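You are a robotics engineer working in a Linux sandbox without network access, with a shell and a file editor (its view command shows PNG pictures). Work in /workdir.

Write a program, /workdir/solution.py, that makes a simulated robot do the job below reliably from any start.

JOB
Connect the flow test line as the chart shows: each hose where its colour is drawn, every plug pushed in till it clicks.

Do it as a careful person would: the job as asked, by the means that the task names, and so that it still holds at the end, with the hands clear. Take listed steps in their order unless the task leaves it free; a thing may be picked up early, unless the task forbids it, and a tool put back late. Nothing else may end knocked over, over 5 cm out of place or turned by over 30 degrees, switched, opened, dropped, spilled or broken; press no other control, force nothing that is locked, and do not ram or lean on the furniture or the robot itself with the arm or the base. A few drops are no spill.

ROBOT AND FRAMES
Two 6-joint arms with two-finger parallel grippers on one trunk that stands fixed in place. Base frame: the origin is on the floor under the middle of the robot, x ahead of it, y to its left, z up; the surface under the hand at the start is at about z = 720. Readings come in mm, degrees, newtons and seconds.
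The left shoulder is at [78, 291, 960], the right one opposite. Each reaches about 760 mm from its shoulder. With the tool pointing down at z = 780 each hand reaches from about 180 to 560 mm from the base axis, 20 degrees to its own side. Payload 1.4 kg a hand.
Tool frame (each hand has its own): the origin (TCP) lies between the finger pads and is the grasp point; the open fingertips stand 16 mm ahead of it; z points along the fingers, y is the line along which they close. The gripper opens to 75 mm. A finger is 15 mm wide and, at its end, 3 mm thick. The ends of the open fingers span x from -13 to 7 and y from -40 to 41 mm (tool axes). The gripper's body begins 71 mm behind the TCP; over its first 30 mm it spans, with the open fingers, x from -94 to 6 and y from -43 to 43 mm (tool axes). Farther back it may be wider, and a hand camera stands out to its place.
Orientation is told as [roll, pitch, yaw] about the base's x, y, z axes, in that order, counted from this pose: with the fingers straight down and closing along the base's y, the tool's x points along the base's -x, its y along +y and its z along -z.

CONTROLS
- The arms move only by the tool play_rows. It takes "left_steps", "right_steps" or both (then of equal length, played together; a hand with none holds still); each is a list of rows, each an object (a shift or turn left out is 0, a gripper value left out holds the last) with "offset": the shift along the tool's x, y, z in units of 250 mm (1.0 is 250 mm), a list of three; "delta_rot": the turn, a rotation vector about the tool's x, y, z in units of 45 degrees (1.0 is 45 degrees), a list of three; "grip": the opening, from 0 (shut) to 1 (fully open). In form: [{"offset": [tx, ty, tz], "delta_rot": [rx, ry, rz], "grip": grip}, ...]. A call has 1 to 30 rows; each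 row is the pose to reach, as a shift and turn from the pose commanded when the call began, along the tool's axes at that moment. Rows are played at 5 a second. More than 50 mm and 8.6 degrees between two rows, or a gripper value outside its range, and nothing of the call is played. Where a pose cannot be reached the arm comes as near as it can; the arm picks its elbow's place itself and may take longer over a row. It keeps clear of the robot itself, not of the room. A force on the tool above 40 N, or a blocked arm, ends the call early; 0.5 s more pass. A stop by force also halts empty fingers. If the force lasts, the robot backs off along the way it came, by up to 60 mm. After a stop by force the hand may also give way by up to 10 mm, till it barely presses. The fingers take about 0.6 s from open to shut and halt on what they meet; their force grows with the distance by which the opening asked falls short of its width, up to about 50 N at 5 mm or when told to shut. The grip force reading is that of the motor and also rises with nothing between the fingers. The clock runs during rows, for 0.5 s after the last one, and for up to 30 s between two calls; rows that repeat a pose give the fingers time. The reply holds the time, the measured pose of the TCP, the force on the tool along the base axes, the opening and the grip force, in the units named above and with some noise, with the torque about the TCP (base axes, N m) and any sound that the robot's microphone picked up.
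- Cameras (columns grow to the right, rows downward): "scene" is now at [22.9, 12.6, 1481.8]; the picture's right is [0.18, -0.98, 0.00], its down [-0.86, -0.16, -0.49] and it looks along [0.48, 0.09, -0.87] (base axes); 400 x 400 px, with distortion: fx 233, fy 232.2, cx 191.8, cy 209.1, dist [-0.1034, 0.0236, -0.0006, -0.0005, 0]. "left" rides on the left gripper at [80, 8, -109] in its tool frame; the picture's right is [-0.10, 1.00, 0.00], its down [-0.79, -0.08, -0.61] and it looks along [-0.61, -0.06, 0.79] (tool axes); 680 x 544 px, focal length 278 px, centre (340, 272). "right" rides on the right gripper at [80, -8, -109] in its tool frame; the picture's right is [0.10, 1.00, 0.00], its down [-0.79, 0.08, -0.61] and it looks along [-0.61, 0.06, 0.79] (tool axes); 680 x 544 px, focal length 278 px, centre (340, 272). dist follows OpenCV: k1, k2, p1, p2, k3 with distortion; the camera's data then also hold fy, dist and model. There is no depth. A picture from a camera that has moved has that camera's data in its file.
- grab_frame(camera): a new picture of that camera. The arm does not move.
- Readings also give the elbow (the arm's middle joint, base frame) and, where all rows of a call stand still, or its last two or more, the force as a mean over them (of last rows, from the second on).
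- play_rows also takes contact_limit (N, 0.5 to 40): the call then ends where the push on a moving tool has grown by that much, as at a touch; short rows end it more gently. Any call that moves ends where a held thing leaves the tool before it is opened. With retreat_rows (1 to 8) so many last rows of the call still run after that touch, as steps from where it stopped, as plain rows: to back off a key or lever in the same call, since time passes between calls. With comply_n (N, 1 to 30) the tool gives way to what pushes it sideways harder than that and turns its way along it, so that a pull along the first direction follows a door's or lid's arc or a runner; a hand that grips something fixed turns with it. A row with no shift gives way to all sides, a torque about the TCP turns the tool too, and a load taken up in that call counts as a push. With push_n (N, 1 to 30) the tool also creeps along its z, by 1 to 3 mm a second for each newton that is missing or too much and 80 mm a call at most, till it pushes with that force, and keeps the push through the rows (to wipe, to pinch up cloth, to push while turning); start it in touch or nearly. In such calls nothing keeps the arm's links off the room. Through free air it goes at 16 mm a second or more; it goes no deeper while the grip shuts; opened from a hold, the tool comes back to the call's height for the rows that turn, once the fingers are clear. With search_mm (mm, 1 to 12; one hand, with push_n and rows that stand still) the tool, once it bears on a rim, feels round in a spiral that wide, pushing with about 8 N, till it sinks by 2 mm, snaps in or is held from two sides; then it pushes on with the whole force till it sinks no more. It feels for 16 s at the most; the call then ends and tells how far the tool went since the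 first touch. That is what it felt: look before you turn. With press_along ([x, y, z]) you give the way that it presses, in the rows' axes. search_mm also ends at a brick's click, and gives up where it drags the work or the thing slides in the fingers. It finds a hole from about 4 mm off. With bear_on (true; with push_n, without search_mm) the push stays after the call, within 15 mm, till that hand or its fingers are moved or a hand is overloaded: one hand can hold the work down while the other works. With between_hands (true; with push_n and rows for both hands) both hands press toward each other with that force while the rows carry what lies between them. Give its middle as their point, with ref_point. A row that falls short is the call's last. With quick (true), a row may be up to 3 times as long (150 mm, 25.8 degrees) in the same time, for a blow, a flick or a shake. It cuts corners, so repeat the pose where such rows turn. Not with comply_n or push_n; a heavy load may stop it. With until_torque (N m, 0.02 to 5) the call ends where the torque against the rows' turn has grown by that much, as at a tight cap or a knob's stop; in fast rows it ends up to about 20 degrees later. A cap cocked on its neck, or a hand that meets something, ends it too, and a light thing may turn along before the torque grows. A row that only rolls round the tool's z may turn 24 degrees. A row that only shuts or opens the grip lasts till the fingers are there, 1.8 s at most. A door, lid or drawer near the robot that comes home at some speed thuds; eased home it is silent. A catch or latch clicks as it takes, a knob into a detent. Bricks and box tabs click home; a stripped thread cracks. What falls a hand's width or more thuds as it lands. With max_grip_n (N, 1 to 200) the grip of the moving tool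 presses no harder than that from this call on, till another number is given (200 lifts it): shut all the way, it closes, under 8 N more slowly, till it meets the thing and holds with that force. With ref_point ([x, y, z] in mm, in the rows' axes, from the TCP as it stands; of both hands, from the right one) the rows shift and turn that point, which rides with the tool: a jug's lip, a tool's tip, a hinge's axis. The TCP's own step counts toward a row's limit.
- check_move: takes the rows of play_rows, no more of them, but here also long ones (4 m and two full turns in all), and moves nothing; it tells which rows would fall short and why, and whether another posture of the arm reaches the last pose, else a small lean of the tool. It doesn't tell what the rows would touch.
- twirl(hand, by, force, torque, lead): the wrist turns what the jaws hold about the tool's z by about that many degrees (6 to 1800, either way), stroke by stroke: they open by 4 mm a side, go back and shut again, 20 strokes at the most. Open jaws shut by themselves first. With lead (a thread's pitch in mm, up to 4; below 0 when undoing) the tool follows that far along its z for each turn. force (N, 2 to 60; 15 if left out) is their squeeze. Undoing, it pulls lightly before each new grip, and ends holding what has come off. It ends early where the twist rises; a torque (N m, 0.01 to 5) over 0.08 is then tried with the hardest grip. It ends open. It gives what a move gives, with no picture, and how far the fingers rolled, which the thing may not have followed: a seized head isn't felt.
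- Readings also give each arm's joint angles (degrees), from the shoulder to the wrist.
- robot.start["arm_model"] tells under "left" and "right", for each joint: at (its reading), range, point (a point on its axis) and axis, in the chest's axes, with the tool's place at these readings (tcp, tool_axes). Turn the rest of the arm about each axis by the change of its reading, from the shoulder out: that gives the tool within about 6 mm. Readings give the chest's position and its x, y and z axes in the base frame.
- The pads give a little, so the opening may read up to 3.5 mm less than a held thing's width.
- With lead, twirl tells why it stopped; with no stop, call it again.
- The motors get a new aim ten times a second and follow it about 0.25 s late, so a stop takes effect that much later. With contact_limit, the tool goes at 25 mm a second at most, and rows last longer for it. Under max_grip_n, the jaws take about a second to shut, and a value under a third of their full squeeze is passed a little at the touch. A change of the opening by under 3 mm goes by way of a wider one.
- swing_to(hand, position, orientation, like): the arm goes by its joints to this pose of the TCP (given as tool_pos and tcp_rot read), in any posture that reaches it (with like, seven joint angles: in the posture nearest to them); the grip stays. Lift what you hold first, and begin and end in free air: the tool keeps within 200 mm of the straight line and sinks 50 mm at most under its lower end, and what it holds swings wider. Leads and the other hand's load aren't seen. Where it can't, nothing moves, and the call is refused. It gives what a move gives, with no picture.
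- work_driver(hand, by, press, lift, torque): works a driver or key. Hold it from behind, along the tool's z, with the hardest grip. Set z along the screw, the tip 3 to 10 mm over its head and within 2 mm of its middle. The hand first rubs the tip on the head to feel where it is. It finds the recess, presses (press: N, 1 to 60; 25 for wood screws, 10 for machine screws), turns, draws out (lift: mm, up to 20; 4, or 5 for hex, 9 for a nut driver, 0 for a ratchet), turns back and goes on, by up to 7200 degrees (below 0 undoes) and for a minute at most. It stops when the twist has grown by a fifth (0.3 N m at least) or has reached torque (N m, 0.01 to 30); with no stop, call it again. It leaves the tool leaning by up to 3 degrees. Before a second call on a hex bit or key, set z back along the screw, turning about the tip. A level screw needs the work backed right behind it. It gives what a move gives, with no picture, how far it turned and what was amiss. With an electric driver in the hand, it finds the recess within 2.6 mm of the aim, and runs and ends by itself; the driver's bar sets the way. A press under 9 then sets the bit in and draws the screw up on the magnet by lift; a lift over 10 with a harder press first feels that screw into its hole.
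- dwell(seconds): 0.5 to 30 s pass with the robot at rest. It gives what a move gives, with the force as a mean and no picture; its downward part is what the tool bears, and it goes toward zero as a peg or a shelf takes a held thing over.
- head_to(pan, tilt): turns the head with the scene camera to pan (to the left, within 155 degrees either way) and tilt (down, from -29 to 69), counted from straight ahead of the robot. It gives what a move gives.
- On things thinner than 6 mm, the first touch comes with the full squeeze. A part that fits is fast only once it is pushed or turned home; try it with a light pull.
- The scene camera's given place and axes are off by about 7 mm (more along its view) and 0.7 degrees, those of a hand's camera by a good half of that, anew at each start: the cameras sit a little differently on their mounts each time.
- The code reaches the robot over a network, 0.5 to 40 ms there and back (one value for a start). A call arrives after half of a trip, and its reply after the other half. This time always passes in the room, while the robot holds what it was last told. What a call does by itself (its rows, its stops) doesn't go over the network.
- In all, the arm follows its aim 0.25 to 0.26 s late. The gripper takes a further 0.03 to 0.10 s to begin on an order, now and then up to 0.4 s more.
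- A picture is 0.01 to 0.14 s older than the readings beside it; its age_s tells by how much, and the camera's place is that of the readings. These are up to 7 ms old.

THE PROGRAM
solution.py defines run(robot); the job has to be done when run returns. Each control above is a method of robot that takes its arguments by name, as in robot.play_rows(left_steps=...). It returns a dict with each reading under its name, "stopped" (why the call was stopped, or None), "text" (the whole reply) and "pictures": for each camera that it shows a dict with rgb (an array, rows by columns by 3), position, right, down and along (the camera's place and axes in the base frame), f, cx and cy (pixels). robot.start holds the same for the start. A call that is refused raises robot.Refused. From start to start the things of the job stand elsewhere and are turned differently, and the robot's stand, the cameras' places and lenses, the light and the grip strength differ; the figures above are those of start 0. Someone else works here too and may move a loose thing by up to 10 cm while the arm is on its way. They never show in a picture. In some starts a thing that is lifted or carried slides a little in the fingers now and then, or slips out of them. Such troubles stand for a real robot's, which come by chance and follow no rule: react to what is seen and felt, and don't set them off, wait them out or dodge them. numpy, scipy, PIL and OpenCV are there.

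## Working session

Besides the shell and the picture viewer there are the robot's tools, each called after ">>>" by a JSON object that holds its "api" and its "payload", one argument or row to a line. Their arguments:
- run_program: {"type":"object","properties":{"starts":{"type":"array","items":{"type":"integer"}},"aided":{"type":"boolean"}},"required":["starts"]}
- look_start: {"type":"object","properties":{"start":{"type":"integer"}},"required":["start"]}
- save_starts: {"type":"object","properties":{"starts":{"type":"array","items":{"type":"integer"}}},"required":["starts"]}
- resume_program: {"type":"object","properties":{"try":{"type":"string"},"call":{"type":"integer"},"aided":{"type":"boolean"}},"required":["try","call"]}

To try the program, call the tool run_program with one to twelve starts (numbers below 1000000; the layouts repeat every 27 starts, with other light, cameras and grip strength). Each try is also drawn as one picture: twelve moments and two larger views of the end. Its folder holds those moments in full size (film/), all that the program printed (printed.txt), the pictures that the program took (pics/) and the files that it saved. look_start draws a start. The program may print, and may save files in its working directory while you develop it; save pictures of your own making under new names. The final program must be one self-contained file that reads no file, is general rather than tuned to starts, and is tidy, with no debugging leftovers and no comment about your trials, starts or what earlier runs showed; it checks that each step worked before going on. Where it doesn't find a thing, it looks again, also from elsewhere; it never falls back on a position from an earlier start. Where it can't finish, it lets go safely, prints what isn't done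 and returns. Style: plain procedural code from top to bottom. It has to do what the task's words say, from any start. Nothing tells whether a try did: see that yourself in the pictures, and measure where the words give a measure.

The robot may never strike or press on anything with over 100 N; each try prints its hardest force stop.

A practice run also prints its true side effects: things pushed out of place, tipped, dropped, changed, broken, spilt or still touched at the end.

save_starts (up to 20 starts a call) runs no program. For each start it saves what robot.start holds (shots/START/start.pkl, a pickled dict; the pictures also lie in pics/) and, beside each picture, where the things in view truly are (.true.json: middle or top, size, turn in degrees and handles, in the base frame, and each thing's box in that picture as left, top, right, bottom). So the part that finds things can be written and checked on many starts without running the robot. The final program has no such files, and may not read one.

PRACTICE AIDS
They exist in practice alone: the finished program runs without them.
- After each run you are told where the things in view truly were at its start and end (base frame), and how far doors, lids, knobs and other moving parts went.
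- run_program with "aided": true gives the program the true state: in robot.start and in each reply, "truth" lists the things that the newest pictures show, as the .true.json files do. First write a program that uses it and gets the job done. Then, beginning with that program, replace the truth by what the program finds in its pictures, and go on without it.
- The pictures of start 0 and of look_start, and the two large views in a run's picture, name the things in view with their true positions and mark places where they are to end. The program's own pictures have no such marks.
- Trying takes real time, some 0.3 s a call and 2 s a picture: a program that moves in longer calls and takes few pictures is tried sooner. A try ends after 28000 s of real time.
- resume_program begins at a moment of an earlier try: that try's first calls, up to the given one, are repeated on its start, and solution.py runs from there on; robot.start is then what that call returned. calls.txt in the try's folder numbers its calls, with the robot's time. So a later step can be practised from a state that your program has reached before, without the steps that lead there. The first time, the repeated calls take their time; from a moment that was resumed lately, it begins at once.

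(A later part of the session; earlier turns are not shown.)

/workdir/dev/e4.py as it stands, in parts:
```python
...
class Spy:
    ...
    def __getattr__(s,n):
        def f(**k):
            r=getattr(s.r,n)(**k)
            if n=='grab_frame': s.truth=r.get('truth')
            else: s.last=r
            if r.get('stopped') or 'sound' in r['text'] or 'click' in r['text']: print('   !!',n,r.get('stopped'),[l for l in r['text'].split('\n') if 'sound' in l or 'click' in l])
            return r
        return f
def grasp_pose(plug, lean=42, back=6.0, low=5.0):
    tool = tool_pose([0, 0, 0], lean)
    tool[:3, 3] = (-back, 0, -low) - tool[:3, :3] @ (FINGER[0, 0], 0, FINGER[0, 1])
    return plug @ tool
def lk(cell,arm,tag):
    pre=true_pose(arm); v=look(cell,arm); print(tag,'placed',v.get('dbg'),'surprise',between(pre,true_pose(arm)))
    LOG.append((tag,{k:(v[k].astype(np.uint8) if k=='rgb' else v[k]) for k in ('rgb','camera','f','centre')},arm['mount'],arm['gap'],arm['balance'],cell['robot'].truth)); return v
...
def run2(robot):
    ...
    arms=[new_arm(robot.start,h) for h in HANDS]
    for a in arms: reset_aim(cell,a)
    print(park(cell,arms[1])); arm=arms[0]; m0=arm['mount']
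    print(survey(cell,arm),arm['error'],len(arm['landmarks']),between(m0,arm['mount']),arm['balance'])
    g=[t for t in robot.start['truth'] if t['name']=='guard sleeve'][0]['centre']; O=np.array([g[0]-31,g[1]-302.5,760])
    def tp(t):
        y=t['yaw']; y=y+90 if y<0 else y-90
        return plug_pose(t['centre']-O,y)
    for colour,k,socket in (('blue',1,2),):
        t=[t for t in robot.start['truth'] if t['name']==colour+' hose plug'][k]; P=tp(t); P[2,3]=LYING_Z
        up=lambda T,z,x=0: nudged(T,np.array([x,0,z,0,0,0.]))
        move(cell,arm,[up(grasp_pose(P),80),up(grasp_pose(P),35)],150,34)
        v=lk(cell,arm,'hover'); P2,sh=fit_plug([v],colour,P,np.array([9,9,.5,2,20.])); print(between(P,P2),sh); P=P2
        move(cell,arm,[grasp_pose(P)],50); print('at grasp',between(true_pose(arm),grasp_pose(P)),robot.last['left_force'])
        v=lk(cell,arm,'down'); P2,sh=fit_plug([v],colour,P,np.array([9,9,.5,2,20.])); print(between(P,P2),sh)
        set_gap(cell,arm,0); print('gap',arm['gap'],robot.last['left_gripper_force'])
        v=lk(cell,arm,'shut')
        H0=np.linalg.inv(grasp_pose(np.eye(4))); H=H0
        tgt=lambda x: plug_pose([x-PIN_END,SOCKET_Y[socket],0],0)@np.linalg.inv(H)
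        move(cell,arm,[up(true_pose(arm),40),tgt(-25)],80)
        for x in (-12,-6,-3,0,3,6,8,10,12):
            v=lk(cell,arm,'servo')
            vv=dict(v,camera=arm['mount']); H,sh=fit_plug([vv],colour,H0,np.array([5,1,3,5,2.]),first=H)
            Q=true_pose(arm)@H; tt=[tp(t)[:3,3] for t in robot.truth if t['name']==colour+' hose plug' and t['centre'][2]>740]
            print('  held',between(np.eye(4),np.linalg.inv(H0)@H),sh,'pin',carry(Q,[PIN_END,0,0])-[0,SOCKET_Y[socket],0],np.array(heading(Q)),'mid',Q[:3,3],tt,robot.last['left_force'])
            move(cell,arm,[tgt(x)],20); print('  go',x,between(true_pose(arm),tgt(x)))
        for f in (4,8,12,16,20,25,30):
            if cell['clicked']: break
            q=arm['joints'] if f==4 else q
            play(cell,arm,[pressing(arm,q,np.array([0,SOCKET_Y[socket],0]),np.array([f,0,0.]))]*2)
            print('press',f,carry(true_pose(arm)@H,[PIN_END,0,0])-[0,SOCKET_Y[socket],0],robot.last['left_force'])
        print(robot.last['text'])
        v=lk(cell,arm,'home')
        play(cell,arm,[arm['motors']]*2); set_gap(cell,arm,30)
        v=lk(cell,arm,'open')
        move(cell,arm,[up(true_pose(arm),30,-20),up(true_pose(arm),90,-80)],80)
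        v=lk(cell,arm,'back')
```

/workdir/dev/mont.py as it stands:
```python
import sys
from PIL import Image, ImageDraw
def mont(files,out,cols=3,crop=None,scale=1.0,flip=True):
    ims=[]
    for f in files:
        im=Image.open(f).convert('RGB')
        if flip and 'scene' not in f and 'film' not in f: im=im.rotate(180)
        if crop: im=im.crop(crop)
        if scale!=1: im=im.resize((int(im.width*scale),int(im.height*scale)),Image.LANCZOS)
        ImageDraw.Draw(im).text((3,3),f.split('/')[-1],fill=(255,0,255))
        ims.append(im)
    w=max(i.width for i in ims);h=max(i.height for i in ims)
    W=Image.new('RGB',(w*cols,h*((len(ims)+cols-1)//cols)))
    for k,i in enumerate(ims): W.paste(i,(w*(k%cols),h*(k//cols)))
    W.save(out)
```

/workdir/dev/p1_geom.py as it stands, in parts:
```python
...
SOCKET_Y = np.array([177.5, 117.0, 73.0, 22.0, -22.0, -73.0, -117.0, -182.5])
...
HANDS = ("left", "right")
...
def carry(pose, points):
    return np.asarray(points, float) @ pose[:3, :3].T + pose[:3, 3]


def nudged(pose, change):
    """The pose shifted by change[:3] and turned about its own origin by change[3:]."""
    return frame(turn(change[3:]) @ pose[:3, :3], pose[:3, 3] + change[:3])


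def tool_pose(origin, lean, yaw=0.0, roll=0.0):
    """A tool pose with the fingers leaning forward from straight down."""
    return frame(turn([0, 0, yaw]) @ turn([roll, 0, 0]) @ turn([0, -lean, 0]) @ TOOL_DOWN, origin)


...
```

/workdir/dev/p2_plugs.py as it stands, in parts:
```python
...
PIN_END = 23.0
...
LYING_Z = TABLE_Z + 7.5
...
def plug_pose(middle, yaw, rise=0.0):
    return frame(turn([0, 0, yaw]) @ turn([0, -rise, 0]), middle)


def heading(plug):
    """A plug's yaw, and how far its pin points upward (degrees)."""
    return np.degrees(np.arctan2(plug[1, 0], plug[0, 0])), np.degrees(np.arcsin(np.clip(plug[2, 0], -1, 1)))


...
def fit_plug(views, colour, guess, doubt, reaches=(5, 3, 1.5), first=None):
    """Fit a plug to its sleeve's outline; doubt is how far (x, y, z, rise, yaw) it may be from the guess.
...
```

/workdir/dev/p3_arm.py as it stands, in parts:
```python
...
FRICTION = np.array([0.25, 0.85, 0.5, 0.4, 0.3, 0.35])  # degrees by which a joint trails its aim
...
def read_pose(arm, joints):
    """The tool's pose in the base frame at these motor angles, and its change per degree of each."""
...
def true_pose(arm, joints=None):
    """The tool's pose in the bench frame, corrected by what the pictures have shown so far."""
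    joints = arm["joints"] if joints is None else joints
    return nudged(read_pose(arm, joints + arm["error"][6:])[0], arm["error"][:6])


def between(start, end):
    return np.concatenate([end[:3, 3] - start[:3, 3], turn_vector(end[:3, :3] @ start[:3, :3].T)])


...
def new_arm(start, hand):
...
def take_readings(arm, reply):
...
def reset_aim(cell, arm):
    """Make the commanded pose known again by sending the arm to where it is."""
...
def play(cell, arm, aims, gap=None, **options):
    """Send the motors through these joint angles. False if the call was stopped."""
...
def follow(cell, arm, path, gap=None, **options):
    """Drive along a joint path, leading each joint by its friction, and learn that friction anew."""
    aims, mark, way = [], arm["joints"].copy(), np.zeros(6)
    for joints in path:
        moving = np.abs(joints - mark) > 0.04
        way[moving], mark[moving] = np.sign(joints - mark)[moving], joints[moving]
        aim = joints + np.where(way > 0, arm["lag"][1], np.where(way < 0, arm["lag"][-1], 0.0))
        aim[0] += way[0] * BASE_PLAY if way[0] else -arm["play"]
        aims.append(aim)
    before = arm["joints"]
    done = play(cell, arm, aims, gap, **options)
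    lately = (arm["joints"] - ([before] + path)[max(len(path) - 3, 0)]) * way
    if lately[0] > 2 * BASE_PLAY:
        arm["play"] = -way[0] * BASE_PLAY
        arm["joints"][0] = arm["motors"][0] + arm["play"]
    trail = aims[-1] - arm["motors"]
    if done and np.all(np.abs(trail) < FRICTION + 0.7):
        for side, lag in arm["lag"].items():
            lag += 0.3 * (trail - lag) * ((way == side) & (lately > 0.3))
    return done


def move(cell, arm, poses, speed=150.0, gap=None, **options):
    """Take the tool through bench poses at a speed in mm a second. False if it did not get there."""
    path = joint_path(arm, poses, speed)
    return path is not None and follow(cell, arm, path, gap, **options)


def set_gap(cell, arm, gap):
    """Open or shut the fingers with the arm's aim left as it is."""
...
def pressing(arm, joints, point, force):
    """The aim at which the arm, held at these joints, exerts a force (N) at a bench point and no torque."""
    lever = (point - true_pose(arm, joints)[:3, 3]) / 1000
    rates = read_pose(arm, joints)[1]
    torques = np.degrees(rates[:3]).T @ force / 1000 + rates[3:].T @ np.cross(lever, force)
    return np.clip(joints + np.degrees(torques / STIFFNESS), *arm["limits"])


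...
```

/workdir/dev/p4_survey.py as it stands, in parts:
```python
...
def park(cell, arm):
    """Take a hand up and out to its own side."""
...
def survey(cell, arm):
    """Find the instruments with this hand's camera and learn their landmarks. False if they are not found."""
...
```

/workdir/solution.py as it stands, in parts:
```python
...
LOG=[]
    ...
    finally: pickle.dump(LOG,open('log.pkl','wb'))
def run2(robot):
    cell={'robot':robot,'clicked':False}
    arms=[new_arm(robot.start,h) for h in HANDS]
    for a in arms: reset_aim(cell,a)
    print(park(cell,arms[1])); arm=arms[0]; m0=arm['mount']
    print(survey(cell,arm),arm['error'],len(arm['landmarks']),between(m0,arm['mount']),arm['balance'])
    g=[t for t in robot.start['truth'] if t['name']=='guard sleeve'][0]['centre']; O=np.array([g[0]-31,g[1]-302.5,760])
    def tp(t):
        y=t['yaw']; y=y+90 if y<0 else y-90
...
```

```bash
cd /workdir; python3 - <<'E'
s=open('dev/e4.py').read()
a=s.index("    for colour,k,socket in")
s=s[:a]+'''    up=lambda T,z,x=0: nudged(T,np.array([x,0,z,0,0,0.]))
    for colour,k,socket,method in (('blue',1,2,'a'),('blue',0,5,'b'),('red',0,0,'c'),('red',1,3,'d')):
        print('=====',method)
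        move(cell,arm,[tool_pose([-170,100,150],20)]); lk(cell,arm,'over')
        t=[t for t in robot.truth if t['name']==colour+' hose plug' and t['centre'][2]<745]; t=t[min(k,len(t)-1)]; P=tp(t); P[2,3]=LYING_Z
        move(cell,arm,[up(grasp_pose(P),80),up(grasp_pose(P),35)],150,34)
        v=lk(cell,arm,'hover'); P2,sh=fit_plug([v],colour,P,np.array([9,9,.5,2,20.])); print(between(P,P2),sh); P=P2
        move(cell,arm,[grasp_pose(P)],50); print('at grasp',between(true_pose(arm),grasp_pose(P)),robot.last['left_force'])
        set_gap(cell,arm,0); print('gap',arm['gap'],robot.last['left_gripper_force'])
        H0=np.linalg.inv(grasp_pose(np.eye(4))); H=H0
        tgt=lambda x: plug_pose([x-PIN_END,SOCKET_Y[socket],0],0)@np.linalg.inv(H)
        move(cell,arm,[up(true_pose(arm),50),up(tgt(-50),20),tgt(-15)],80)
        def chk():
            v=lk(cell,arm,'servo')
            vv=dict(v,camera=arm['mount']); H2,sh=fit_plug([vv],colour,H0,np.array([3,1,3,5,2.]),first=H)
            Q=true_pose(arm)@H2; tt=[(tp(t)[:3,3],t['tilt']) for t in robot.truth if t['name']==colour+' hose plug' and abs(t['centre'][1]-O[1]-SOCKET_Y[socket])<10]
            print('  held',between(np.eye(4),np.linalg.inv(H0)@H2),np.array(sh),np.array(heading(Q)),'mid',Q[:3,3],tt); return H2
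        for x in (-5,2):
            H=chk()
            move(cell,arm,[tgt(x)],20); print('  go',x,between(true_pose(arm),tgt(x)))
        def st(tag): print(tag,robot.last['clock'],carry(true_pose(arm)@H,[PIN_END,0,0])-[0,SOCKET_Y[socket],0],np.array(heading(true_pose(arm)@H)),robot.last['left_force'],robot.last['left_wrist_torque'])
        q=arm['motors']; pt=np.array([0,SOCKET_Y[socket],0]); st('begin')
        along=(true_pose(arm)[:3,:3].T@[1,0,0]).tolist()
        if method=='a':
            for f in (10,18):
                take_readings(arm,robot.play_rows(left_steps=[{'grip':0}]*10,push_n=f,press_along=along)); st('push_n %d'%f)
        if method=='b':
            take_readings(arm,robot.play_rows(left_steps=[{'grip':0}]*5,push_n=18,press_along=along,search_mm=3)); st('search')
        if method=='c':
            for f in (3,5,7,8,9,10,11,12,14,16):
                aim=pressing(arm,q,pt,np.array([f,0,0.])); ok=play(cell,arm,[aim]); st('ff %d %s'%(f,between(read_pose(arm,arm['motors'])[0],read_pose(arm,aim)[0])))
                if not ok: break
            play(cell,arm,[pressing(arm,q,pt,np.array([f,0,0.])) for f in range(1,22)]); st('ramp')
        if method=='d':
            play(cell,arm,[pressing(arm,q,pt,np.array([f,0,0.])) for f in range(2,8,2)]); st('ramp')
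            play(cell,arm,[pressing(arm,q,pt,np.array([f,0,0.])) for f in range(8,20,2)],push_n=15,press_along=(arm['aim'][:3,:3].T@[1,0,0]).tolist()); st('ramp+push')
        chk()
        reset_aim(cell,arm); st('reset'); set_gap(cell,arm,30); st('open')
        move(cell,arm,[up(true_pose(arm),30,-20),up(true_pose(arm),90,-80)],80)
'''
s=s.replace("""            if r.get('stopped') or 'sound' in r['text'] or 'click' in r['text']: print('   !!',n,r.get('stopped'),[l for l in r['text'].split('\\n') if 'sound' in l or 'click' in l])""",
"""            x=[l for l in r['text'].split('\\n') if not l.startswith(('clock','left_','right_','chest','head','left joints','right joints','stops so'))]
            if x and n!='grab_frame': print('   !!',n,x,[k for k in r if k not in s.start])""")
open('dev/e5.py','w').write(s)
E
cat dev/p1_geom.py dev/p2_plugs.py dev/p3_arm.py dev/p4_survey.py dev/e5.py > solution.py
```

```text
(no output)
```

>>> {"api": "run_program", "payload": {
  "starts": [0],
  "aided": true
}}

```text
start 0: the program ran to its end; ended at 120 s after 83 calls; force stops 0; side effects: none; picture: runs/008_start0/film.png
truly, at the start (base frame, mm): red hose middle [320.0, 66.0, 727.0]; red hose plug middle [397.0, 124.0, 727.0], turned 136.0 degrees; red hose plug middle [413.0, 84.0, 729.0], turned 91.0 degrees; yellow hose middle [335.0, -124.0, 724.0]; yellow hose plug middle [419.0, -62.0, 727.0], turned -69.0 degrees; yellow hose plug middle [439.0, -114.0, 727.0], turned -69.0 degrees; blue hose middle [317.0, 229.0, 724.0]; blue hose plug middle [417.0, 268.0, 727.0], turned -80.0 degrees; blue hose plug middle [414.0, 221.0, 727.0], turned -78.0 degrees; green hose middle [324.0, -3.0, 724.0]; green hose plug middle [422.0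, 34.0, 727.0], turned -85.0 degrees; green hose plug middle [427.0, -22.0, 727.0], turned -85.0 degrees; valve knob middle [345.0, 365.0, 730.0], turned -90.0 degrees; rotameter head middle [435.0, 390.0, 737.0], turned -90.0 degrees; guard sleeve middle [545.0, 380.0, 785.0], turned -90.0 degrees; poppet middle [525.0, -285.0, 731.0], turned -90.0 degrees
truly, at the end (base frame, mm): red hose middle [390.0, 83.0, 732.0]; red hose plug middle [424.0, 171.0, 728.0], turned 162.0 degrees; red hose plug middle [490.0, 104.0, 728.0], turned 100.0 degrees; yellow hose middle [335.0, -124.0, 724.0]; yellow hose plug middle [419.0, -62.0, 727.0], turned -69.0 degrees; yellow hose plug middle [439.0, -114.0, 727.0], turned -69.0 degrees; blue hose middle [399.0, 74.0, 751.0]; blue hose plug middle [496.0, 7.0, 757.0], turned -96.0 degrees; blue hose plug middle [442.0, 58.0, 728.0], turned -157.0 degrees; green hose middle [324.0, -3.0, 724.0]; green hose plug middle [422.0, 34.0, 728.0], turned -85.0 degrees; green hose plug middle [427.0, -22.0, 727.0], turned -85.0 degrees; valve knob middle [345.0, 365.0, 730.0], turned -90.0 degrees; rotameter head middle [435.0, 390.0, 737.0], turned -90.0 degrees; poppet middle [525.0, -285.0, 731.0], turned -90.0 degrees; range spring middle [535.0, -605.0, 740.0], turned -90.0 degrees
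 -0.94 -20.64   1.46] 87.1 [ 5.2  -8.48  2.39] [-1.23  0.88] [-13.1, -1.0, -3.9] [-0.03, 0.02, 0.08]
   !! play_rows ['stopped in row 1 (left hand): the arm was blocked; the commanded pose is now the measured one'] ["left joints allow a turn about the tool's z of", 'stops so far', 'stopped in row 1 (left hand)']
ff 16 [ 94.81   2.35 107.09  -1.12 -27.23   2.4 ] 88.3 [-7.51 -9.46 -7.86] [-1.78 -2.4 ] [-1.3, -0.3, -0.2] [0.07, 0.07, 0.0]
   !! play_rows ['stopped in row 21 (left hand): the arm was blocked; the commanded pose is now the measured one'] ["left joints allow a turn about the tool's z of", 'stops so far', 'stopped in row 21 (left hand)']
ramp 93.8 [ -7.93 -10.63  -5.77] [-2.37 -2.03] [-4.6, 0.4, 1.9] [0.05, 0.1, -0.01]
servo placed (22, 22, 0.09) surprise [-1.26 -1.3  -1.35  0.19  0.42 -0.32]
  held [-6.2   0.2  -4.15  0.    0.46  0.11] [0.92] [-4.94  3.2 ] mid [-33.27 166.14  -4.68] []
reset 94.7 [ -9.37 -14.82  -7.17] [-3.2  -2.42] [-2.1, 0.2, -1.6] [0.0, -0.19, 0.0]
open 95.8 [ -9.43 -14.18  -7.33] [-3.   -2.43] [-0.8, -0.3, 0.0] [-0.07, -0.04, -0.01]
===== d
over placed (52, 52, 0.09) surprise [ 2.03  0.45  0.84 -0.22 -0.91 -0.03]
hover placed (20, 18, 0.08) surprise [1.67 1.53 0.04 0.7  0.13 0.58]
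[ 2.21 -9.32  0.14 -0.67 -0.19 -1.48] [np.float64(0.6808510638297872)]
at grasp [-7.21  2.32 -3.99  0.43  1.47  0.42] [-2.3, 0.9, 1.9]
gap 13.9 50.3
servo placed (37, 37, 0.06) surprise [-1.4   0.28 -0.56 -0.4   0.28 -0.35]
  held [-1.44 -0.4  -4.1   0.   -3.75  0.32] [0.77] [-0.08  2.78] mid [-43.12  24.12  -6.16] [(array([-56. ,  23.5,  -4. ]), 95)]
  go -5 [ 1.79 -2.91  1.46 -0.57 -0.36 -0.16]
servo placed (39, 38, 0.06) surprise [ 0.16 -0.09  0.07 -0.04  0.01 -0.04]
  held [-2.16 -0.4  -4.67  0.   -7.93  0.8 ] [0.75] [0.57 3.82] mid [-30.49  24.99  -1.97] [(array([-43. ,  24.5,   2. ]), 92)]
  go 2 [ 1.26 -2.52  1.52 -0.32 -0.23  0.18]
begin 112.6 [ 0.67  2.52 -1.65] [-0.18 -0.23] [-7.5, 3.0, 2.5] [-0.04, -0.09, 0.06]
ramp 114.0 [13.9   0.2   6.05] [0.67 2.73] [0.4, -2.8, -3.0] [-0.08, -0.05, -0.05]
ramp+push 115.7 [17.14  1.04  7.06] [1.26 2.05] [-30.7, 6.2, 0.0] [-0.24, -0.98, 0.07]
servo placed (39, 38, 0.07) surprise [-5.92  0.52 -2.37  0.36  0.95 -0.49]
  held [-2.64 -0.32 -4.53 -0.   -8.1   0.5 ] [0.71] [0.46 1.27] mid [-12.5   23.16   3.94] [(array([-24. ,  22.5,   8. ]), 90)]
reset 116.7 [5.23 2.96 1.41] [ 0.46 -0.11] [2.6, -1.3, -0.9] [-0.01, 0.0, -0.06]
open 118.0 [ 5.78 -0.83  2.04] [-0.    0.06] [-3.0, 0.3, 0.0] [0.06, -0.06, -0.05]
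```

```bash
cd /workdir; d=$(ls -d runs/* | tail -1); grep -v placed $d/printed.txt | head -48 | cut -c1-260
```

```text
True
True [-528.85  -80.28 -765.22   -0.01   -0.01    0.4    -0.98   -0.85   -0.6    -1.05   -0.62    1.17] 64 [ 3.12 -0.85  1.43  0.25  0.15 -0.33] [0.92 0.99 1.11]
===== a
[ 0.98  0.11 -0.28 -0.26  1.2  -0.9 ] [np.float64(0.8936170212765957)]
at grasp [-0.53 -1.09 -0.1   0.19 -0.09 -0.03] [-1.9, 0.2, 4.3]
gap 13.3 49.4
  held [-0.3   0.06 -0.22 -0.   -1.97 -0.73] [0.75] [-0.82  1.77] mid [-38.64  73.11  -1.97] [(array([-40. ,  72.5,  -2. ]), 91)]
  go -5 [ 1.79 -0.14  1.82 -0.05 -0.52  0.14]
  held [-0.39  0.07 -0.21  0.   -2.27 -0.77] [0.8] [-0.29 -0.13] mid [-29.85  72.74  -1.74] [(array([-31. ,  72.5,  -1. ]), 88)]
  go 2 [ 1.8  -0.36  1.11 -0.   -0.18  0.13]
begin 20.6 [ 0.17  0.29 -1.22] [-0.13 -0.18] [-4.2, 1.4, -0.3] [-0.01, -0.12, 0.08]
push_n 10 23.1 [ 7.47 -0.34 -0.58] [-0.75 -3.08] [-13.7, 2.5, 9.2] [0.0, -0.31, 0.1]
push_n 18 25.6 [ 8.49 -0.03 -1.63] [-1.22 -5.83] [-26.8, 5.3, 15.9] [-0.86, -2.33, -0.22]
  held [-1.37 -0.22 -4.77  0.    2.47 -0.22] [0.36] [ -0.53 -10.64] mid [-17.55  73.22  -2.62] [(array([-17. ,  72.5,   2. ]), 84)]
reset 26.6 [5.6  0.36 0.51] [-1.27 -6.12] [-2.8, 0.8, 1.6] [-0.19, -0.43, -0.07]
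open 27.7 [5.25 0.58 0.34] [-1.28 -6.21] [-2.3, 0.9, 1.1] [0.01, -0.04, 0.0]
===== b
[ 0.91  1.   -0.26 -0.42  0.42 -0.94] [np.float64(0.9148936170212766)]
at grasp [ 1.51 -0.66 -0.64  0.08  0.03 -0.23] [-1.6, -1.3, 2.9]
gap 13.6 50.0
  held [ 0.12 -0.13  1.05 -0.   -0.64 -0.09] [0.65] [0.26 0.32] mid [-37.99 -68.45  -2.2 ] [(array([-38. , -69.5,  -2. ]), 90)]
  go -5 [ 0.95 -2.31  1.36 -0.74 -0.15 -0.15]
  held [-0.08 -0.11  1.04  0.   -0.88 -0.08] [0.65] [0.11 0.09] mid [-29.41 -70.64  -1.31] [(array([-29. , -71.5,  -2. ]), 90)]
  go 2 [ 1.94 -2.35  1.68 -0.43 -0.1  -0.02]
begin 44.4 [ 0.04  2.44 -1.75] [ 0.02 -0.1 ] [-4.2, 2.0, 1.0] [0.03, -0.03, 0.04]
   !! play_rows ['the left tool went since the first touch: [2.9, 0.7, 2.3]'] ['left_mean force', 'right_mean force', "left joints allow a turn about the tool's z of", 'the left tool went since the first touch']
search 62.1 [ 8.73  0.79 -0.16] [-2.4  -6.03] [-19.6, 1.8, 8.7] [0.06, -1.48, 0.3]
  held [-0.93  0.42 -3.92  0.    1.96  0.31] [0.3] [-2.08 -9.01] mid [-18.45 -70.99  -2.48] [(array([-17. , -72.5,   2. ]), 84)]
reset 63.1 [4.45 1.28 0.13] [-2.41 -6.44] [-4.7, 3.7, 0.9] [0.08, -0.07, 0.02]
open 64.2 [4.41 0.96 0.38] [-2.49 -6.46] [-3.6, 0.9, 0.4] [-0.03, -0.2, 0.04]
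===== c
[ 0.86  1.74 -0.69 -0.99  1.37 -1.01] [np.float64(0.9574468085106383)]
at grasp [-4.01  0.89 -5.83  0.19  1.   -0.26] [-0.3, -0.3, 4.8]
gap 13.3 49.5
  held [-6.49  0.34 -3.42 -0.   -1.69 -0.15] [0.42] [-0.82  1.57] mid [-46.08 173.25  -2.9 ] [(array([-44. , 172.5,  -4. ]), 91)]
  go -5 [ 3.42  2.74  3.33  0.48 -0.68  0.44]
  held [-5.36  0.72 -5.88  0.    6.08  2.48] [0.52] [ 2.12 -8.54] mid [-30.59 174.92  -5.87] [(array([-30. , 174.5,  -4. ]), 88)]
  go 2 [ 7.02  4.7   5.51  0.6  -1.65  0.97]
begin 80.6 [-5.49 -5.39 -6.4 ] [-0.98 -1.65] [0.6, -1.2, 2.5] [0.0, 0.06, 0.05]
ff 3 [14.67  2.73 12.41  0.33 -3.38  0.57] 81.3 [ 0.71 -7.96 -0.92] [-1.16 -0.05] [-3.5, 0.7, -1.6] [-0.02, -0.03, -0.06]
ff 5 [25.93  1.78 23.66  0.17 -6.39  0.67] 82.0 [ 2.31 -8.38  0.11] [-1.21  0.25] [-5.5, -0.5, -0.9] [0.04, -0.04, 0.05]
ff 7 [37.69  1.48 35.93 -0.04 -9.51  0.84] 82.7 [ 2.92 -8.46  0.71] [-1.21  0.44] [-3.6, 0.1, -0.3] [0.0, 0.16, -0.02]
ff 8 [ 43.31   1.25  42.28  -0.19 -11.12   0.89] 83.5 [ 3.24 -8.3   0.99] [-1.16  0.49] [-5.6, 0.9, -0.6] [-0.08, 0.06, 0.02]
ff 9 [ 48.67   0.98  48.9   -0.3  -12.69   0.97] 84.2 [ 3.64 -8.35  1.17] [-1.17  0.57] [-7.7, -1.6, -2.0] [-0.04, 0.02, 0.03]
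ff 10 [ 54.07   0.8   55.83  -0.39 -14.33   1.08] 84.9 [ 3.82 -8.58  1.14] [-1.22  0.58] [-11.9, -0.8, 0.3] [-0.01, -0.05, 0.07]
ff 11 [ 59.24   0.75  62.46  -0.53 -15.88   1.21] 85.7 [ 4.11 -8.61  1.62] [-1.26  0.68] [-8.5, 0.7, -1.1] [-0.05, 0.07, 0.05]
ff 12 [ 64.2    0.67  69.32  -0.64 -17.47   1.24] 86.4 [ 4.44 -8.46  1.97] [-1.17  0.75] [-9.5, -0.7, -3.6] [0.02, 0.01, 0.03]
ff 14 [ 73.43   0.45  83.72  -0.94 -20.64   1.46] 87.1 [ 5.2  -8.48  2.39] [-1.23  0.88] [-13.1, -1.0, -3.9] [-0.03, 0.02, 0.08]
```

```bash
cd /workdir; python3 -c "
exec(open('dev/mont.py').read())
import glob
f=sorted(glob.glob('runs/008_start0/pics/*left.png')); print(len(f))
mont([f[i] for i in (3,8,10,13,14,15,18,19,20)],'pics/m.png',3,crop=(0,170,680,544),scale=0.9)"
```

```text
23
```

View /workdir/pics/m.png

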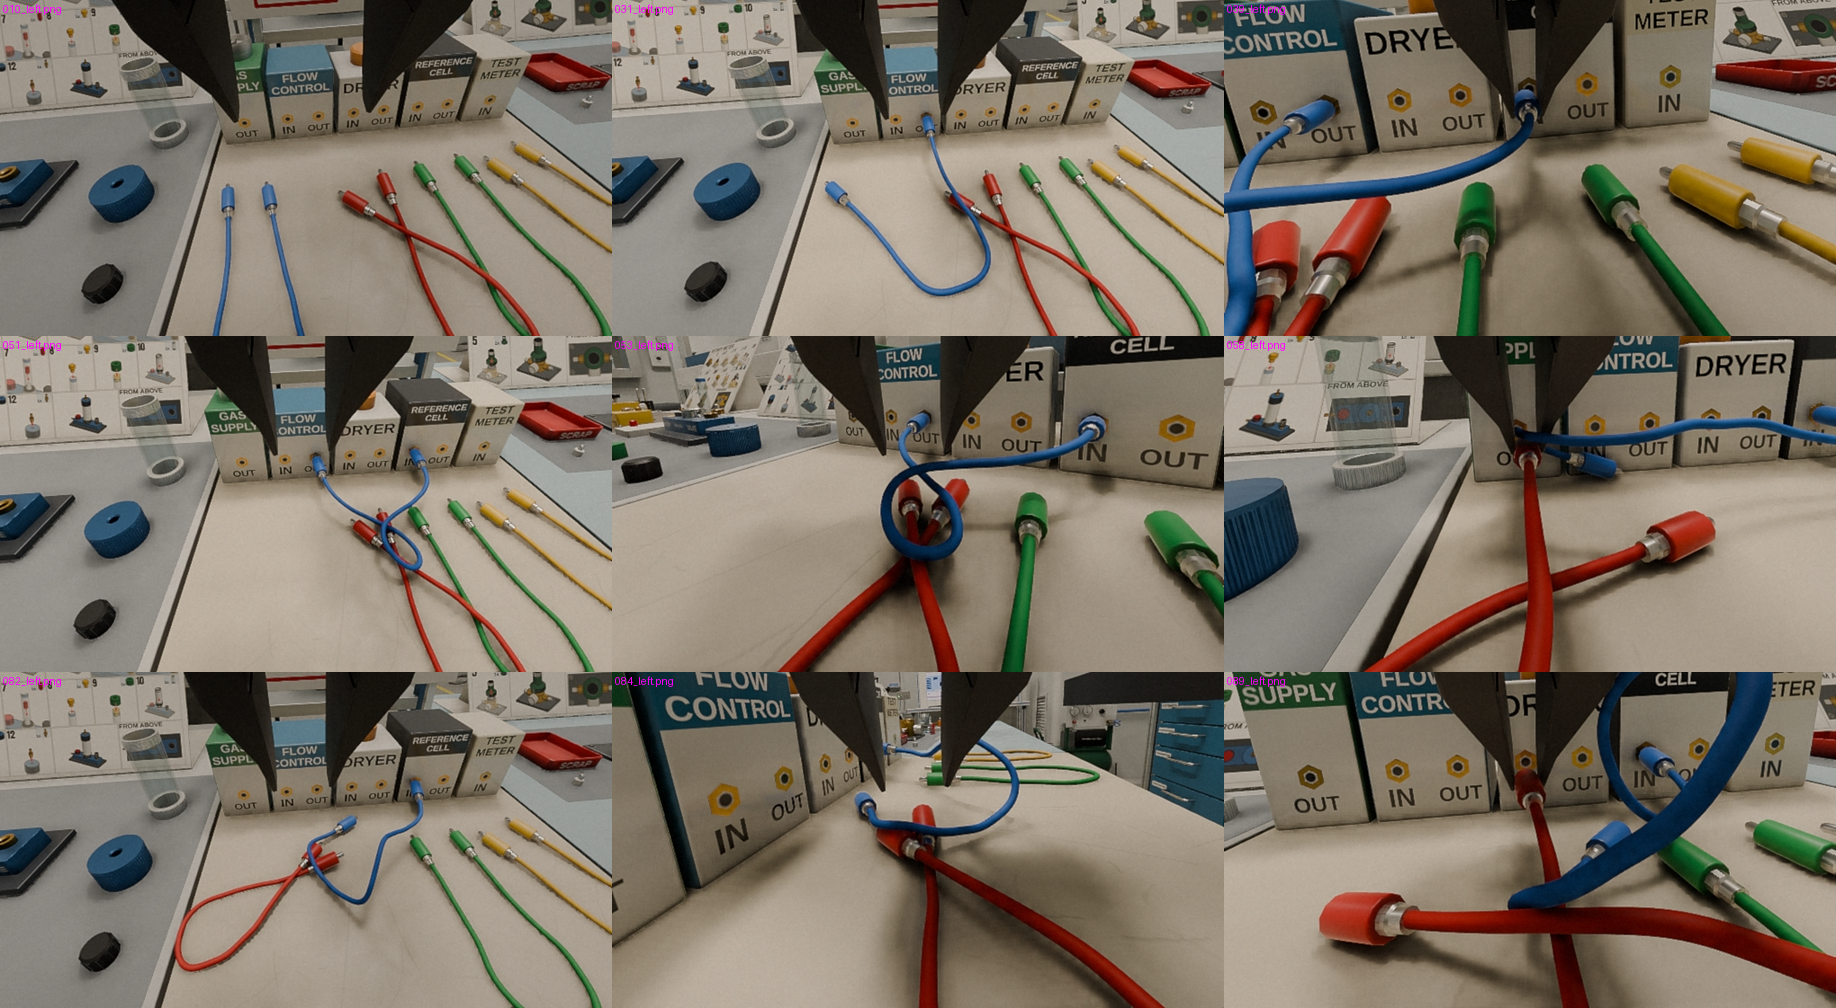

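```bash
cd /workdir; python3 - <<'E'
s=open('dev/p3_arm.py').read()
a=s.index('    trail = aims[-1] - arm["motors"]'); b=s.index('    return done')
s=s[:a]+'''    for side, lag in arm["lag"].items():
        lag += 0.6 * (path[-1] - arm["joints"]) * (way == side) * done
        np.clip(lag, side * FRICTION - 0.8, side * FRICTION + 0.8, out=lag)
'''+s[b:]
open('dev/p3_arm.py','w').write(s)
s=open('dev/e5.py').read()
a=s.index("def run2")
s=s[:a]+'''
up=lambda T,z,x=0: nudged(T,np.array([x,0,z,0,0,0.]))
def run2(robot):
    cell={'robot':robot,'clicked':False}
    arms=[new_arm(robot.start,h) for h in HANDS]
    for a in arms: reset_aim(cell,a)
    park(cell,arms[0]); print(survey(cell,arms[1])); park(cell,arms[1]); print(survey(cell,arms[0])); arm=arms[0]
    g=[t for t in robot.start['truth'] if t['name']=='guard sleeve'][0]['centre']; O=np.array([g[0]-31,g[1]-302.5,760]); LOG.append(('O',O))
    def tp(t):
        y=t['yaw']; y=y+90 if y<0 else y-90
        return plug_pose(t['centre']-O,y)
    for colour,side,socket,h in (('red',-1,3,0),('red',1,0,0),('yellow',1,4,1),('yellow',1,1,1),('green',-1,7,1),('green',1,6,1),('blue',-1,2,0),('blue',1,5,0)):
        print('=====',colour,socket)
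        if arms[h] is not arm: park(cell,arm); arm=arms[h]
        F=arm['hand']+'_force'; T={}
        for y in ((110,-90) if h==0 else (-110,90)):
            print(move(cell,arm,[tool_pose([-190,y,130],15)],200)); lk(cell,arm,'over'); T.update({tuple(t['centre']):t for t in robot.truth})
        t=[t for t in T.values() if t['name']==colour+' hose plug' and t['centre'][2]<750]; t=max(t,key=lambda t:side*t['centre'][1]); P=tp(t)
        if not move(cell,arm,[up(grasp_pose(P),100),up(grasp_pose(P),40)],150,28): print('no reach'); continue
        v=lk(cell,arm,'hover'); P2,sh=fit_plug([v],colour,P,np.array([9,9,.5,2,20.])); print(between(P,P2),sh); P=P2
        move(cell,arm,[grasp_pose(P)],50); print('at grasp',between(true_pose(arm),grasp_pose(P)),robot.last[F])
        set_gap(cell,arm,0); print('gap',arm['gap'])
        H0=np.linalg.inv(grasp_pose(np.eye(4))); H=H0
        tgt=lambda x: plug_pose([x-PIN_END,SOCKET_Y[socket],0],0)@np.linalg.inv(H)
        print(move(cell,arm,[up(true_pose(arm),130),up(tgt(-70),100),up(tgt(-35),10),tgt(-15)],120))
        def chk():
            v=lk(cell,arm,'servo')
            vv=dict(v,camera=arm['mount']); H2,sh=fit_plug([vv],colour,H0,np.array([3,1,3,5,2.]),first=H)
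            Q=true_pose(arm)@H2; tt=[(tp(t)[:3,3],t['tilt']) for t in robot.truth if t['name']==colour+' hose plug' and abs(t['centre'][1]-O[1]-SOCKET_Y[socket])<10]
            print('  held',between(np.eye(4),np.linalg.inv(H0)@H2),np.array(sh),np.array(heading(Q)),'mid',Q[:3,3],tt); return H2
        def st(tag): print(tag,robot.last['clock'],carry(true_pose(arm)@H,[PIN_END,0,0])-[0,SOCKET_Y[socket],0],np.array(heading(true_pose(arm)@H)),robot.last[F])
        H=chk()
        for x in (-9,-5,-2.5,-1):
            move(cell,arm,[tgt(x)],20); st('  go %s'%x)
        q=arm['motors']; pt=np.array([0,SOCKET_Y[socket],0])
        pr=lambda fs: play(cell,arm,[pressing(arm,q,pt,np.array([f,0,0.])) for f in fs])
        pr([1,2,3,4]); st('4 N'); q=arm['motors']; pr([6,8]); st('8 N')
        for top in (14,18,22,26,30):
            q=arm['motors']; pr(list(np.arange(top,8,-3)[::-1])+[top]+list(np.arange(top,8,-4))+[6]); st('%d N'%top)
            if cell['clicked'] or 'hear' in robot.last['text']: break
        chk()
        q=arm['motors']; pr([2,-2,-5,-5]); st('pull'); q=arm['motors']; pr([0,0]); st('relax'); set_gap(cell,arm,26); st('open')
        move(cell,arm,[up(true_pose(arm),30,-10),up(true_pose(arm),100,-60)],100)
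    for y in (110,-90): move(cell,arm,[tool_pose([-190,y,130],15)],200); lk(cell,arm,'over')
'''
open('dev/e6.py','w').write(s)
E
cat dev/p1_geom.py dev/p2_plugs.py dev/p3_arm.py dev/p4_survey.py dev/e6.py > solution.py
```

```text
(no output)
```

>>> {"api": "run_program", "payload": {
  "starts": [0],
  "aided": true
}}

```text
start 0: the program ran to its end; ended at 313 s after 215 calls; force stops 0; side effects: none; picture: runs/009_start0/film.png
truly, at the start (base frame, mm): red hose middle [320.0, 66.0, 727.0]; red hose plug middle [397.0, 124.0, 727.0], turned 136.0 degrees; red hose plug middle [413.0, 84.0, 729.0], turned 91.0 degrees; yellow hose middle [335.0, -124.0, 724.0]; yellow hose plug middle [419.0, -62.0, 727.0], turned -69.0 degrees; yellow hose plug middle [439.0, -114.0, 727.0], turned -69.0 degrees; blue hose middle [317.0, 229.0, 724.0]; blue hose plug middle [417.0, 268.0, 727.0], turned -80.0 degrees; blue hose plug middle [414.0, 221.0, 727.0], turned -78.0 degrees; green hose middle [324.0, -3.0, 724.0]; green hose plug middle [422.0, 34.0, 727.0], turned -85.0 degrees; green hose plug middle [427.0, -22.0, 727.0], turned -85.0 degrees; valve knob middle [345.0, 365.0, 730.0], turned -90.0 degrees; rotameter head middle [435.0, 390.0, 737.0], turned -90.0 degrees; guard sleeve middle [545.0, 380.0, 785.0], turned -90.0 degrees; poppet middle [525.0, -285.0, 731.0], turned -90.0 degrees
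truly, at the end (base frame, mm): red hose middle [405.0, 100.0, 747.0]; red hose plug middle [414.0, 142.0, 728.0], turned -78.0 degrees; red hose plug middle [502.0, 99.0, 759.0], turned 89.0 degrees; yellow hose middle [384.0, -41.0, 726.0]; yellow hose plug middle [489.0, 23.0, 727.0], turned -75.0 degrees; yellow hose plug middle [468.0, -129.0, 729.0], turned -119.0 degrees; blue hose middle [378.0, 7.0, 729.0]; blue hose plug middle [481.0, 5.0, 728.0], turned -97.0 degrees; blue hose plug middle [339.0, 105.0, 728.0], turned 25.0 degrees; green hose middle [374.0, -99.0, 724.0]; green hose plug middle [438.0, -9.0, 728.0], turned -55.0 degrees; green hose plug middle [489.0, -102.0, 728.0], turned -76.0 degrees; poppet middle [525.0, -285.0, 731.0], turned -90.0 degrees; range spring middle [535.0, -605.0, 740.0], turned -90.0 degrees; scrap tray middle [620.0, -320.0, 732.0], turned -90.0 degrees
pped in row 10 (left hand)']
30 N 265.4 [15.98 -5.7  15.86] [-2.53  4.1 ] [-4.4, 1.1, 3.0]
servo placed (42, 41, 0.12) surprise [-2.11  0.28 -1.32  0.07  0.43 -0.24]
  held [-0.  0.  0.  0. -0.  0.] [0.] [-2.77  3.66] mid [-9.12 68.55 12.81] []
pull 266.8 [-2.59  0.8  -6.22] [-2.78  0.5 ] [-1.2, 0.2, 2.6]
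relax 267.8 [ 9.62 -1.47 -0.26] [-2.09  3.86] [-2.7, 1.2, 3.2]
open 268.9 [ 9.93 -0.48  0.08] [-1.9   3.96] [-1.8, 0.9, 2.7]
===== blue 5
True
over placed (40, 40, 0.11) surprise [ 2.65 -0.45  0.64 -0.27 -0.8   0.17]
True
over placed (43, 43, 0.09) surprise [-1.09  0.11  0.25  0.19  0.12 -0.24]
hover placed (26, 26, 0.09) surprise [ 0.74 -0.58  0.97 -0.31  0.46  0.4 ]
[ 1.69  0.66 -0.56 -0.23  1.9   0.12] [np.float64(0.8936170212765957)]
at grasp [-16.35   3.81   0.87   0.7    3.81   0.06] [-2.7, -0.2, 2.9]
gap 13.6
True
servo placed (32, 32, 0.11) surprise [ 0.58  2.14 -1.54  0.4  -0.17 -0.13]
  held [-1.53 -0.96 -2.93  0.   -0.51  0.41] [0.76] [0.53 3.19] mid [-26.06 -72.36   0.37] [(array([-43. , -71.5,   3. ]), 91)]
  go -9 286.1 [-0.48 -1.2   3.83] [0.3  2.36] [-4.0, 3.8, -1.4]
  go -5 287.0 [ 4.65 -3.24  5.96] [0.38 2.53] [-4.2, 2.9, 1.7]
  go -2.5 288.1 [ 7.68 -3.76  5.78] [0.65 2.53] [-7.1, 5.4, 2.4]
  go -1 289.3 [ 9.08 -2.31  6.91] [0.21 2.48] [-1.3, 1.0, -1.9]
4 N 290.7 [18.44 -3.29 13.59] [0.9  4.87] [-3.6, -1.9, 0.7]
8 N 291.6 [21.1  -1.12 14.21] [1.09 5.76] [-12.8, 2.4, 3.2]
14 N 293.4 [20.78 -0.83 14.06] [0.82 6.25] [-8.5, -0.6, 2.1]
18 N 295.7 [20.91 -0.81 14.48] [0.53 7.1 ] [-7.3, 0.4, 2.2]
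22 N 298.4 [20.61 -0.9  14.31] [0.14 8.09] [-13.8, 4.5, 2.3]
26 N 301.6 [20.9  -0.85 14.54] [-0.34  9.41] [-15.6, 6.4, 4.1]
   !! play_rows ['stopped in row 10 (left hand): the arm was blocked (hand on something outside); the commanded pose is now the measured one'] ["left joints allow a turn about the tool's z of", 'stops so far', 'stopped in row 10 (left hand)']
30 N 304.1 [11.77  5.84  6.82] [-1.48  7.29] [-6.0, 5.3, 1.3]
servo placed (30, 30, 0.1) surprise [-1.53 -0.71 -0.94  0.17  0.16 -0.29]
  held [-7.36 -0.2  -2.47  0.   -5.27 -2.11] [0.79] [-4.68 11.7 ] mid [-18.43 -66.36   2.76] [(array([-28. , -67.5,   6. ]), 95)]
pull 305.6 [4.63 0.36 2.18] [-2.58  7.  ] [0.9, -0.8, 2.1]
relax 306.5 [15.73 -4.93 14.06] [-1.28 10.74] [0.5, -1.4, 1.2]
open 307.6 [15.51 -5.43 13.87] [-1.4  10.65] [-0.1, 0.2, -0.3]
over placed (41, 41, 0.08) surprise [ 1.17 -0.38  0.66 -0.37 -0.51  0.38]
over placed (45, 45, 0.09) surprise [-0.26  0.62  0.61  0.    0.25 -0.22]
```

```bash
cd /workdir; d=$(ls -d runs/* | tail -1); grep -v -e placed -e '^True' $d/printed.txt | head -75 | cut -c1-170
```

```text
===== red 3
[-0.52  1.06 -0.38  0.04 -2.04  0.71] [np.float64(1.0)]
at grasp [ 0.15  1.49  0.45  0.42 -0.11 -0.13] [-0.5, 2.4, 4.2]
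gap 13.6
  held [-1.09 -0.02  0.27  0.   -5.01 -1.38] [0.65] [-1.03  4.57] mid [-40.08  23.87   0.37] [(array([-39. ,  23.5,   0. ]), 94)]
  go -9 29.7 [-10.58   0.14  -1.48] [-0.15 -0.24] [-5.8, 2.9, 1.4]
  go -5 30.6 [-5.34 -0.45 -0.1 ] [-0.13 -0.08] [-5.2, 1.7, 0.2]
  go -2.5 31.4 [-2.36 -0.72  0.08] [ 0.01 -0.03] [-5.0, 3.3, 2.5]
  go -1 32.1 [-0.46 -0.36  0.68] [ 0.11 -0.01] [-4.2, 2.9, 1.7]
4 N 33.4 [ 1.55 -0.24  1.27] [0.29 0.34] [-1.8, 0.6, -0.6]
8 N 34.5 [ 4.51 -0.1   2.61] [0.54 0.9 ] [-1.0, -1.2, -3.8]
14 N 36.3 [ 6.51 -0.18  1.76] [0.66 1.33] [-4.0, -0.3, -2.7]
18 N 38.6 [ 9.73 -0.18  2.02] [0.79 1.96] [-2.2, -2.3, -2.7]
   !! play_rows ['heard: snap'] ["left joints allow a turn about the tool's z of", 'heard']
22 N 41.3 [11.8   0.01  1.73] [0.82 2.36] [-8.1, 0.0, 1.3]
  held [ 0.05 -0.75  2.82  0.   -1.77 -0.6 ] [0.3] [ 1.25 -1.24] mid [-11.96  21.08   2.44] [(array([-12. ,  20.5,   0. ]), 91)]
pull 42.8 [ 6.31 -0.32 -1.1 ] [0.04 1.34] [0.1, 1.1, 1.0]
relax 43.7 [ 7.56 -0.4  -0.26] [0.14 1.63] [-1.8, 0.8, -0.2]
open 44.9 [ 7.4  -0.25 -0.29] [0.29 1.58] [-0.8, 1.4, 1.0]
===== red 0
[ 0.12 -2.61  0.04 -4.83 -0.85 -4.21] [np.float64(1.0)]
at grasp [-6.82 -0.28 -1.13  0.03  0.95 -0.25] [-2.4, -0.7, 2.0]
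gap 13.6
  held [-0.38 -0.01  0.25 -0.   -3.64 -0.75] [0.4] [-1.68  2.58] mid [-43.95 175.65  -2.27] [(array([-47. , 175.5,  -2. ]), 88)]
  go -9 63.2 [-17.32   1.96  -6.75] [-0.07 -2.19] [-5.1, -0.4, 1.4]
  go -5 64.5 [-15.02   1.86  -8.25] [ 0.24 -2.41] [-2.9, 0.4, 0.3]
  go -2.5 65.8 [-14.43   2.01  -7.94] [-0.28 -2.79] [-5.9, 0.4, 0.8]
  go -1 67.2 [-13.31   2.62  -8.46] [ 0.38 -2.96] [-7.9, 2.4, 2.1]
4 N 68.5 [-12.23   3.9   -7.61] [ 0.43 -2.68] [-1.0, -1.2, -1.6]
8 N 69.4 [-6.02  7.33 -3.64] [ 1.03 -1.2 ] [-5.8, 1.5, -3.7]
14 N 71.2 [-4.12 11.07 -2.64] [ 1.43 -0.72] [-2.9, 0.6, -0.9]
18 N 73.5 [-2.37 14.94 -1.49] [ 2.07 -0.3 ] [-4.3, 1.2, -1.2]
22 N 76.2 [-1.18 23.24 -0.52] [3.67 0.12] [-7.5, 1.5, 0.6]
   !! play_rows ['stopped in row 10 (left hand): the arm was blocked; the commanded pose is now the measured one'] ["left joints allow a turn about the tool's z of", 'sto
26 N 78.6 [-18.23  33.98  -7.29] [ 6.35 -3.17] [-6.0, 0.4, 1.1]
   !! play_rows ['stopped in row 11 (left hand): the arm was blocked (hand on something outside); the commanded pose is now the measured one'] ["left joints allow a turn 
30 N 81.2 [11.92 55.43 26.78] [10.93  5.55] [-8.3, 1.4, 2.7]
  held [-0.65 -0.33  0.42  0.   -3.37 -1.19] [0.5] [10.78  4.86] mid [-12.59 230.07  24.24] []
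pull 82.7 [-8.01 57.09  0.12] [10.18  0.5 ] [-0.1, 0.2, 1.2]
relax 83.7 [ 1.75 55.7  -2.92] [10.42  2.64] [-3.9, 0.3, 1.2]
open 84.8 [ 0.8  59.96 -2.34] [11.14  2.76] [-6.7, 1.7, 5.5]
===== yellow 4
False
[ 0.79  1.34 -0.38 -0.11  0.28 -0.18] [np.float64(0.9787234042553191)]
at grasp [-6.56  2.62 -1.74  0.24  0.61  0.48] [-4.5, -2.5, 5.0]
gap 13.3
  held [ 1.17 -1.33  2.05  0.   -1.52 -0.75] [0.8] [-0.69  2.07] mid [-34.56 -22.66   4.56] [(array([-43. , -21.5,   2. ]), 91)]
  go -9 101.8 [-9.56  1.    0.36] [-0.08  0.24] [-1.7, -1.1, -0.1]
  go -5 102.7 [-5.14 -0.11  0.51] [-0.26  0.29] [-5.3, -5.3, 1.8]
  go -2.5 103.5 [-2.09 -1.07  0.48] [-0.08 -0.03] [-4.2, -4.3, 1.3]
  go -1 104.3 [0.51 2.12 1.75] [0.27 0.13] [-0.5, -1.4, 1.1]
4 N 105.6 [12.04 -0.12  8.01] [-0.59  2.15] [-0.1, 2.7, -1.7]
8 N 106.6 [14.42 -1.66  8.9 ] [-0.71  2.65] [-6.4, 4.4, -0.3]
14 N 108.3 [14.25 -1.52  8.41] [-0.34  2.6 ] [-2.5, 5.8, -0.7]
18 N 110.6 [14.52 -1.8   8.54] [-0.08  2.68] [-2.8, 4.4, 0.5]
22 N 113.4 [14.58 -2.02  7.96] [0.45 2.76] [-4.0, 3.1, 1.1]
26 N 116.5 [14.93 -2.02  8.  ] [1.03 2.93] [-1.9, 6.7, 0.0]
30 N 120.3 [14.8  -2.47  7.31] [1.55 3.11] [-7.6, -1.3, 2.0]
  held [-3.47  0.6  -2.33  0.   -4.75  0.11] [0.9] [3.11 6.11] mid [-16.7  -19.02   0.82] [(array([-21. , -20.5,   2. ]), 92)]
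pull 121.8 [-9.3  -1.73 -8.77] [ 4.09 -1.59] [0.4, -0.6, 1.4]
relax 122.7 [-9.22 -2.01 -8.69] [ 4.22 -1.53] [-2.2, -1.7, 1.1]
open 123.9 [-8.39 -2.09 -8.1 ] [ 4.12 -1.29] [0.7, -0.1, 0.0]
===== yellow 1
False
[ 0.49 -0.1  -0.2  -0.04 -0.1   0.38] [np.float64(0.9787234042553191)]
at grasp [ 0.12  2.34  0.23  0.66 -0.41  0.06] [-3.5, -4.7, 1.5]
gap 13.3
False
  held [ 0.1   0.37  0.82 -0.    2.22  0.3 ] [0.8] [-22.42  -2.16] mid [-44.   -44.97 -31.87] []
  go -9 132.5 [ -22.75 -170.74  -32.73] [-22.42  -2.16] [-0.9, -2.5, 2.2]
  go -5 132.5 [ -22.75 -170.74  -32.73] [-22.42  -2.16] [-0.9, -2.5, 2.2]
  go -2.5 132.5 [ -22.75 -170.74  -32.73] [-22.42  -2.16] [-0.9, -2.5, 2.2]
  go -1 132.5 [ -22.75 -170.74  -32.73] [-22.42  -2.16] [-0.9, -2.5, 2.2]
4 N 134.1 [  -2.75 -175.57  -23.24] [-26.09   1.49] [-1.5, -2.4, 0.0]
8 N 135.2 [   7.04 -180.64  -19.96] [-30.38   2.54] [-12.0, -2.1, 2.4]
```

```bash
cd /workdir; grep -e ===== -e 'at grasp' -e False -e gap -e 'go -1' -e heard runs/009_start0/printed.txt | tail -22 | cut -c1-120; python3 -c "
exec(open('dev/mont.py').read())
import glob
f=sorted(glob.glob('runs/009_start0/pics/*t.png'))[6:]; print(len(f))
mont([f[i] for i in (0,3,5,6,7,8,9,10,12)],'pics/m.png',3,crop=(0,150,680,544),scale=0.9)"
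```

```text
at grasp [ 0.12  2.34  0.23  0.66 -0.41  0.06] [-3.5, -4.7, 1.5]
gap 13.3
False
  go -1 132.5 [ -22.75 -170.74  -32.73] [-22.42  -2.16] [-0.9, -2.5, 2.2]
===== green 7
False
at grasp [-1.09  1.13 -0.38  0.12  0.27 -0.22] [0.3, -0.2, 1.8]
gap 13.3
  go -1 173.9 [-1.19 -0.91 -0.58] [0.02 0.05] [-3.2, -0.1, 2.6]
===== green 6
False
at grasp [-27.31  -9.23 -13.25  -1.62   5.59   0.56] [-3.5, -2.6, 2.1]
gap 0.0
  go -1 212.1 [16.2   4.05 13.66] [-1.14  4.33] [-2.5, -2.2, 0.0]
===== blue 2
at grasp [-29.08   8.05  -3.32   0.93   5.2   -0.29] [-3.8, 1.0, 4.4]
gap 0.0
  go -1 251.8 [12.64 -4.72  6.52] [0.04 3.47] [-2.0, 0.8, -3.0]
===== blue 5
at grasp [-16.35   3.81   0.87   0.7    3.81   0.06] [-2.7, -0.2, 2.9]
gap 13.6
  go -1 289.3 [ 9.08 -2.31  6.91] [0.21 2.48] [-1.3, 1.0, -1.9]
42
```

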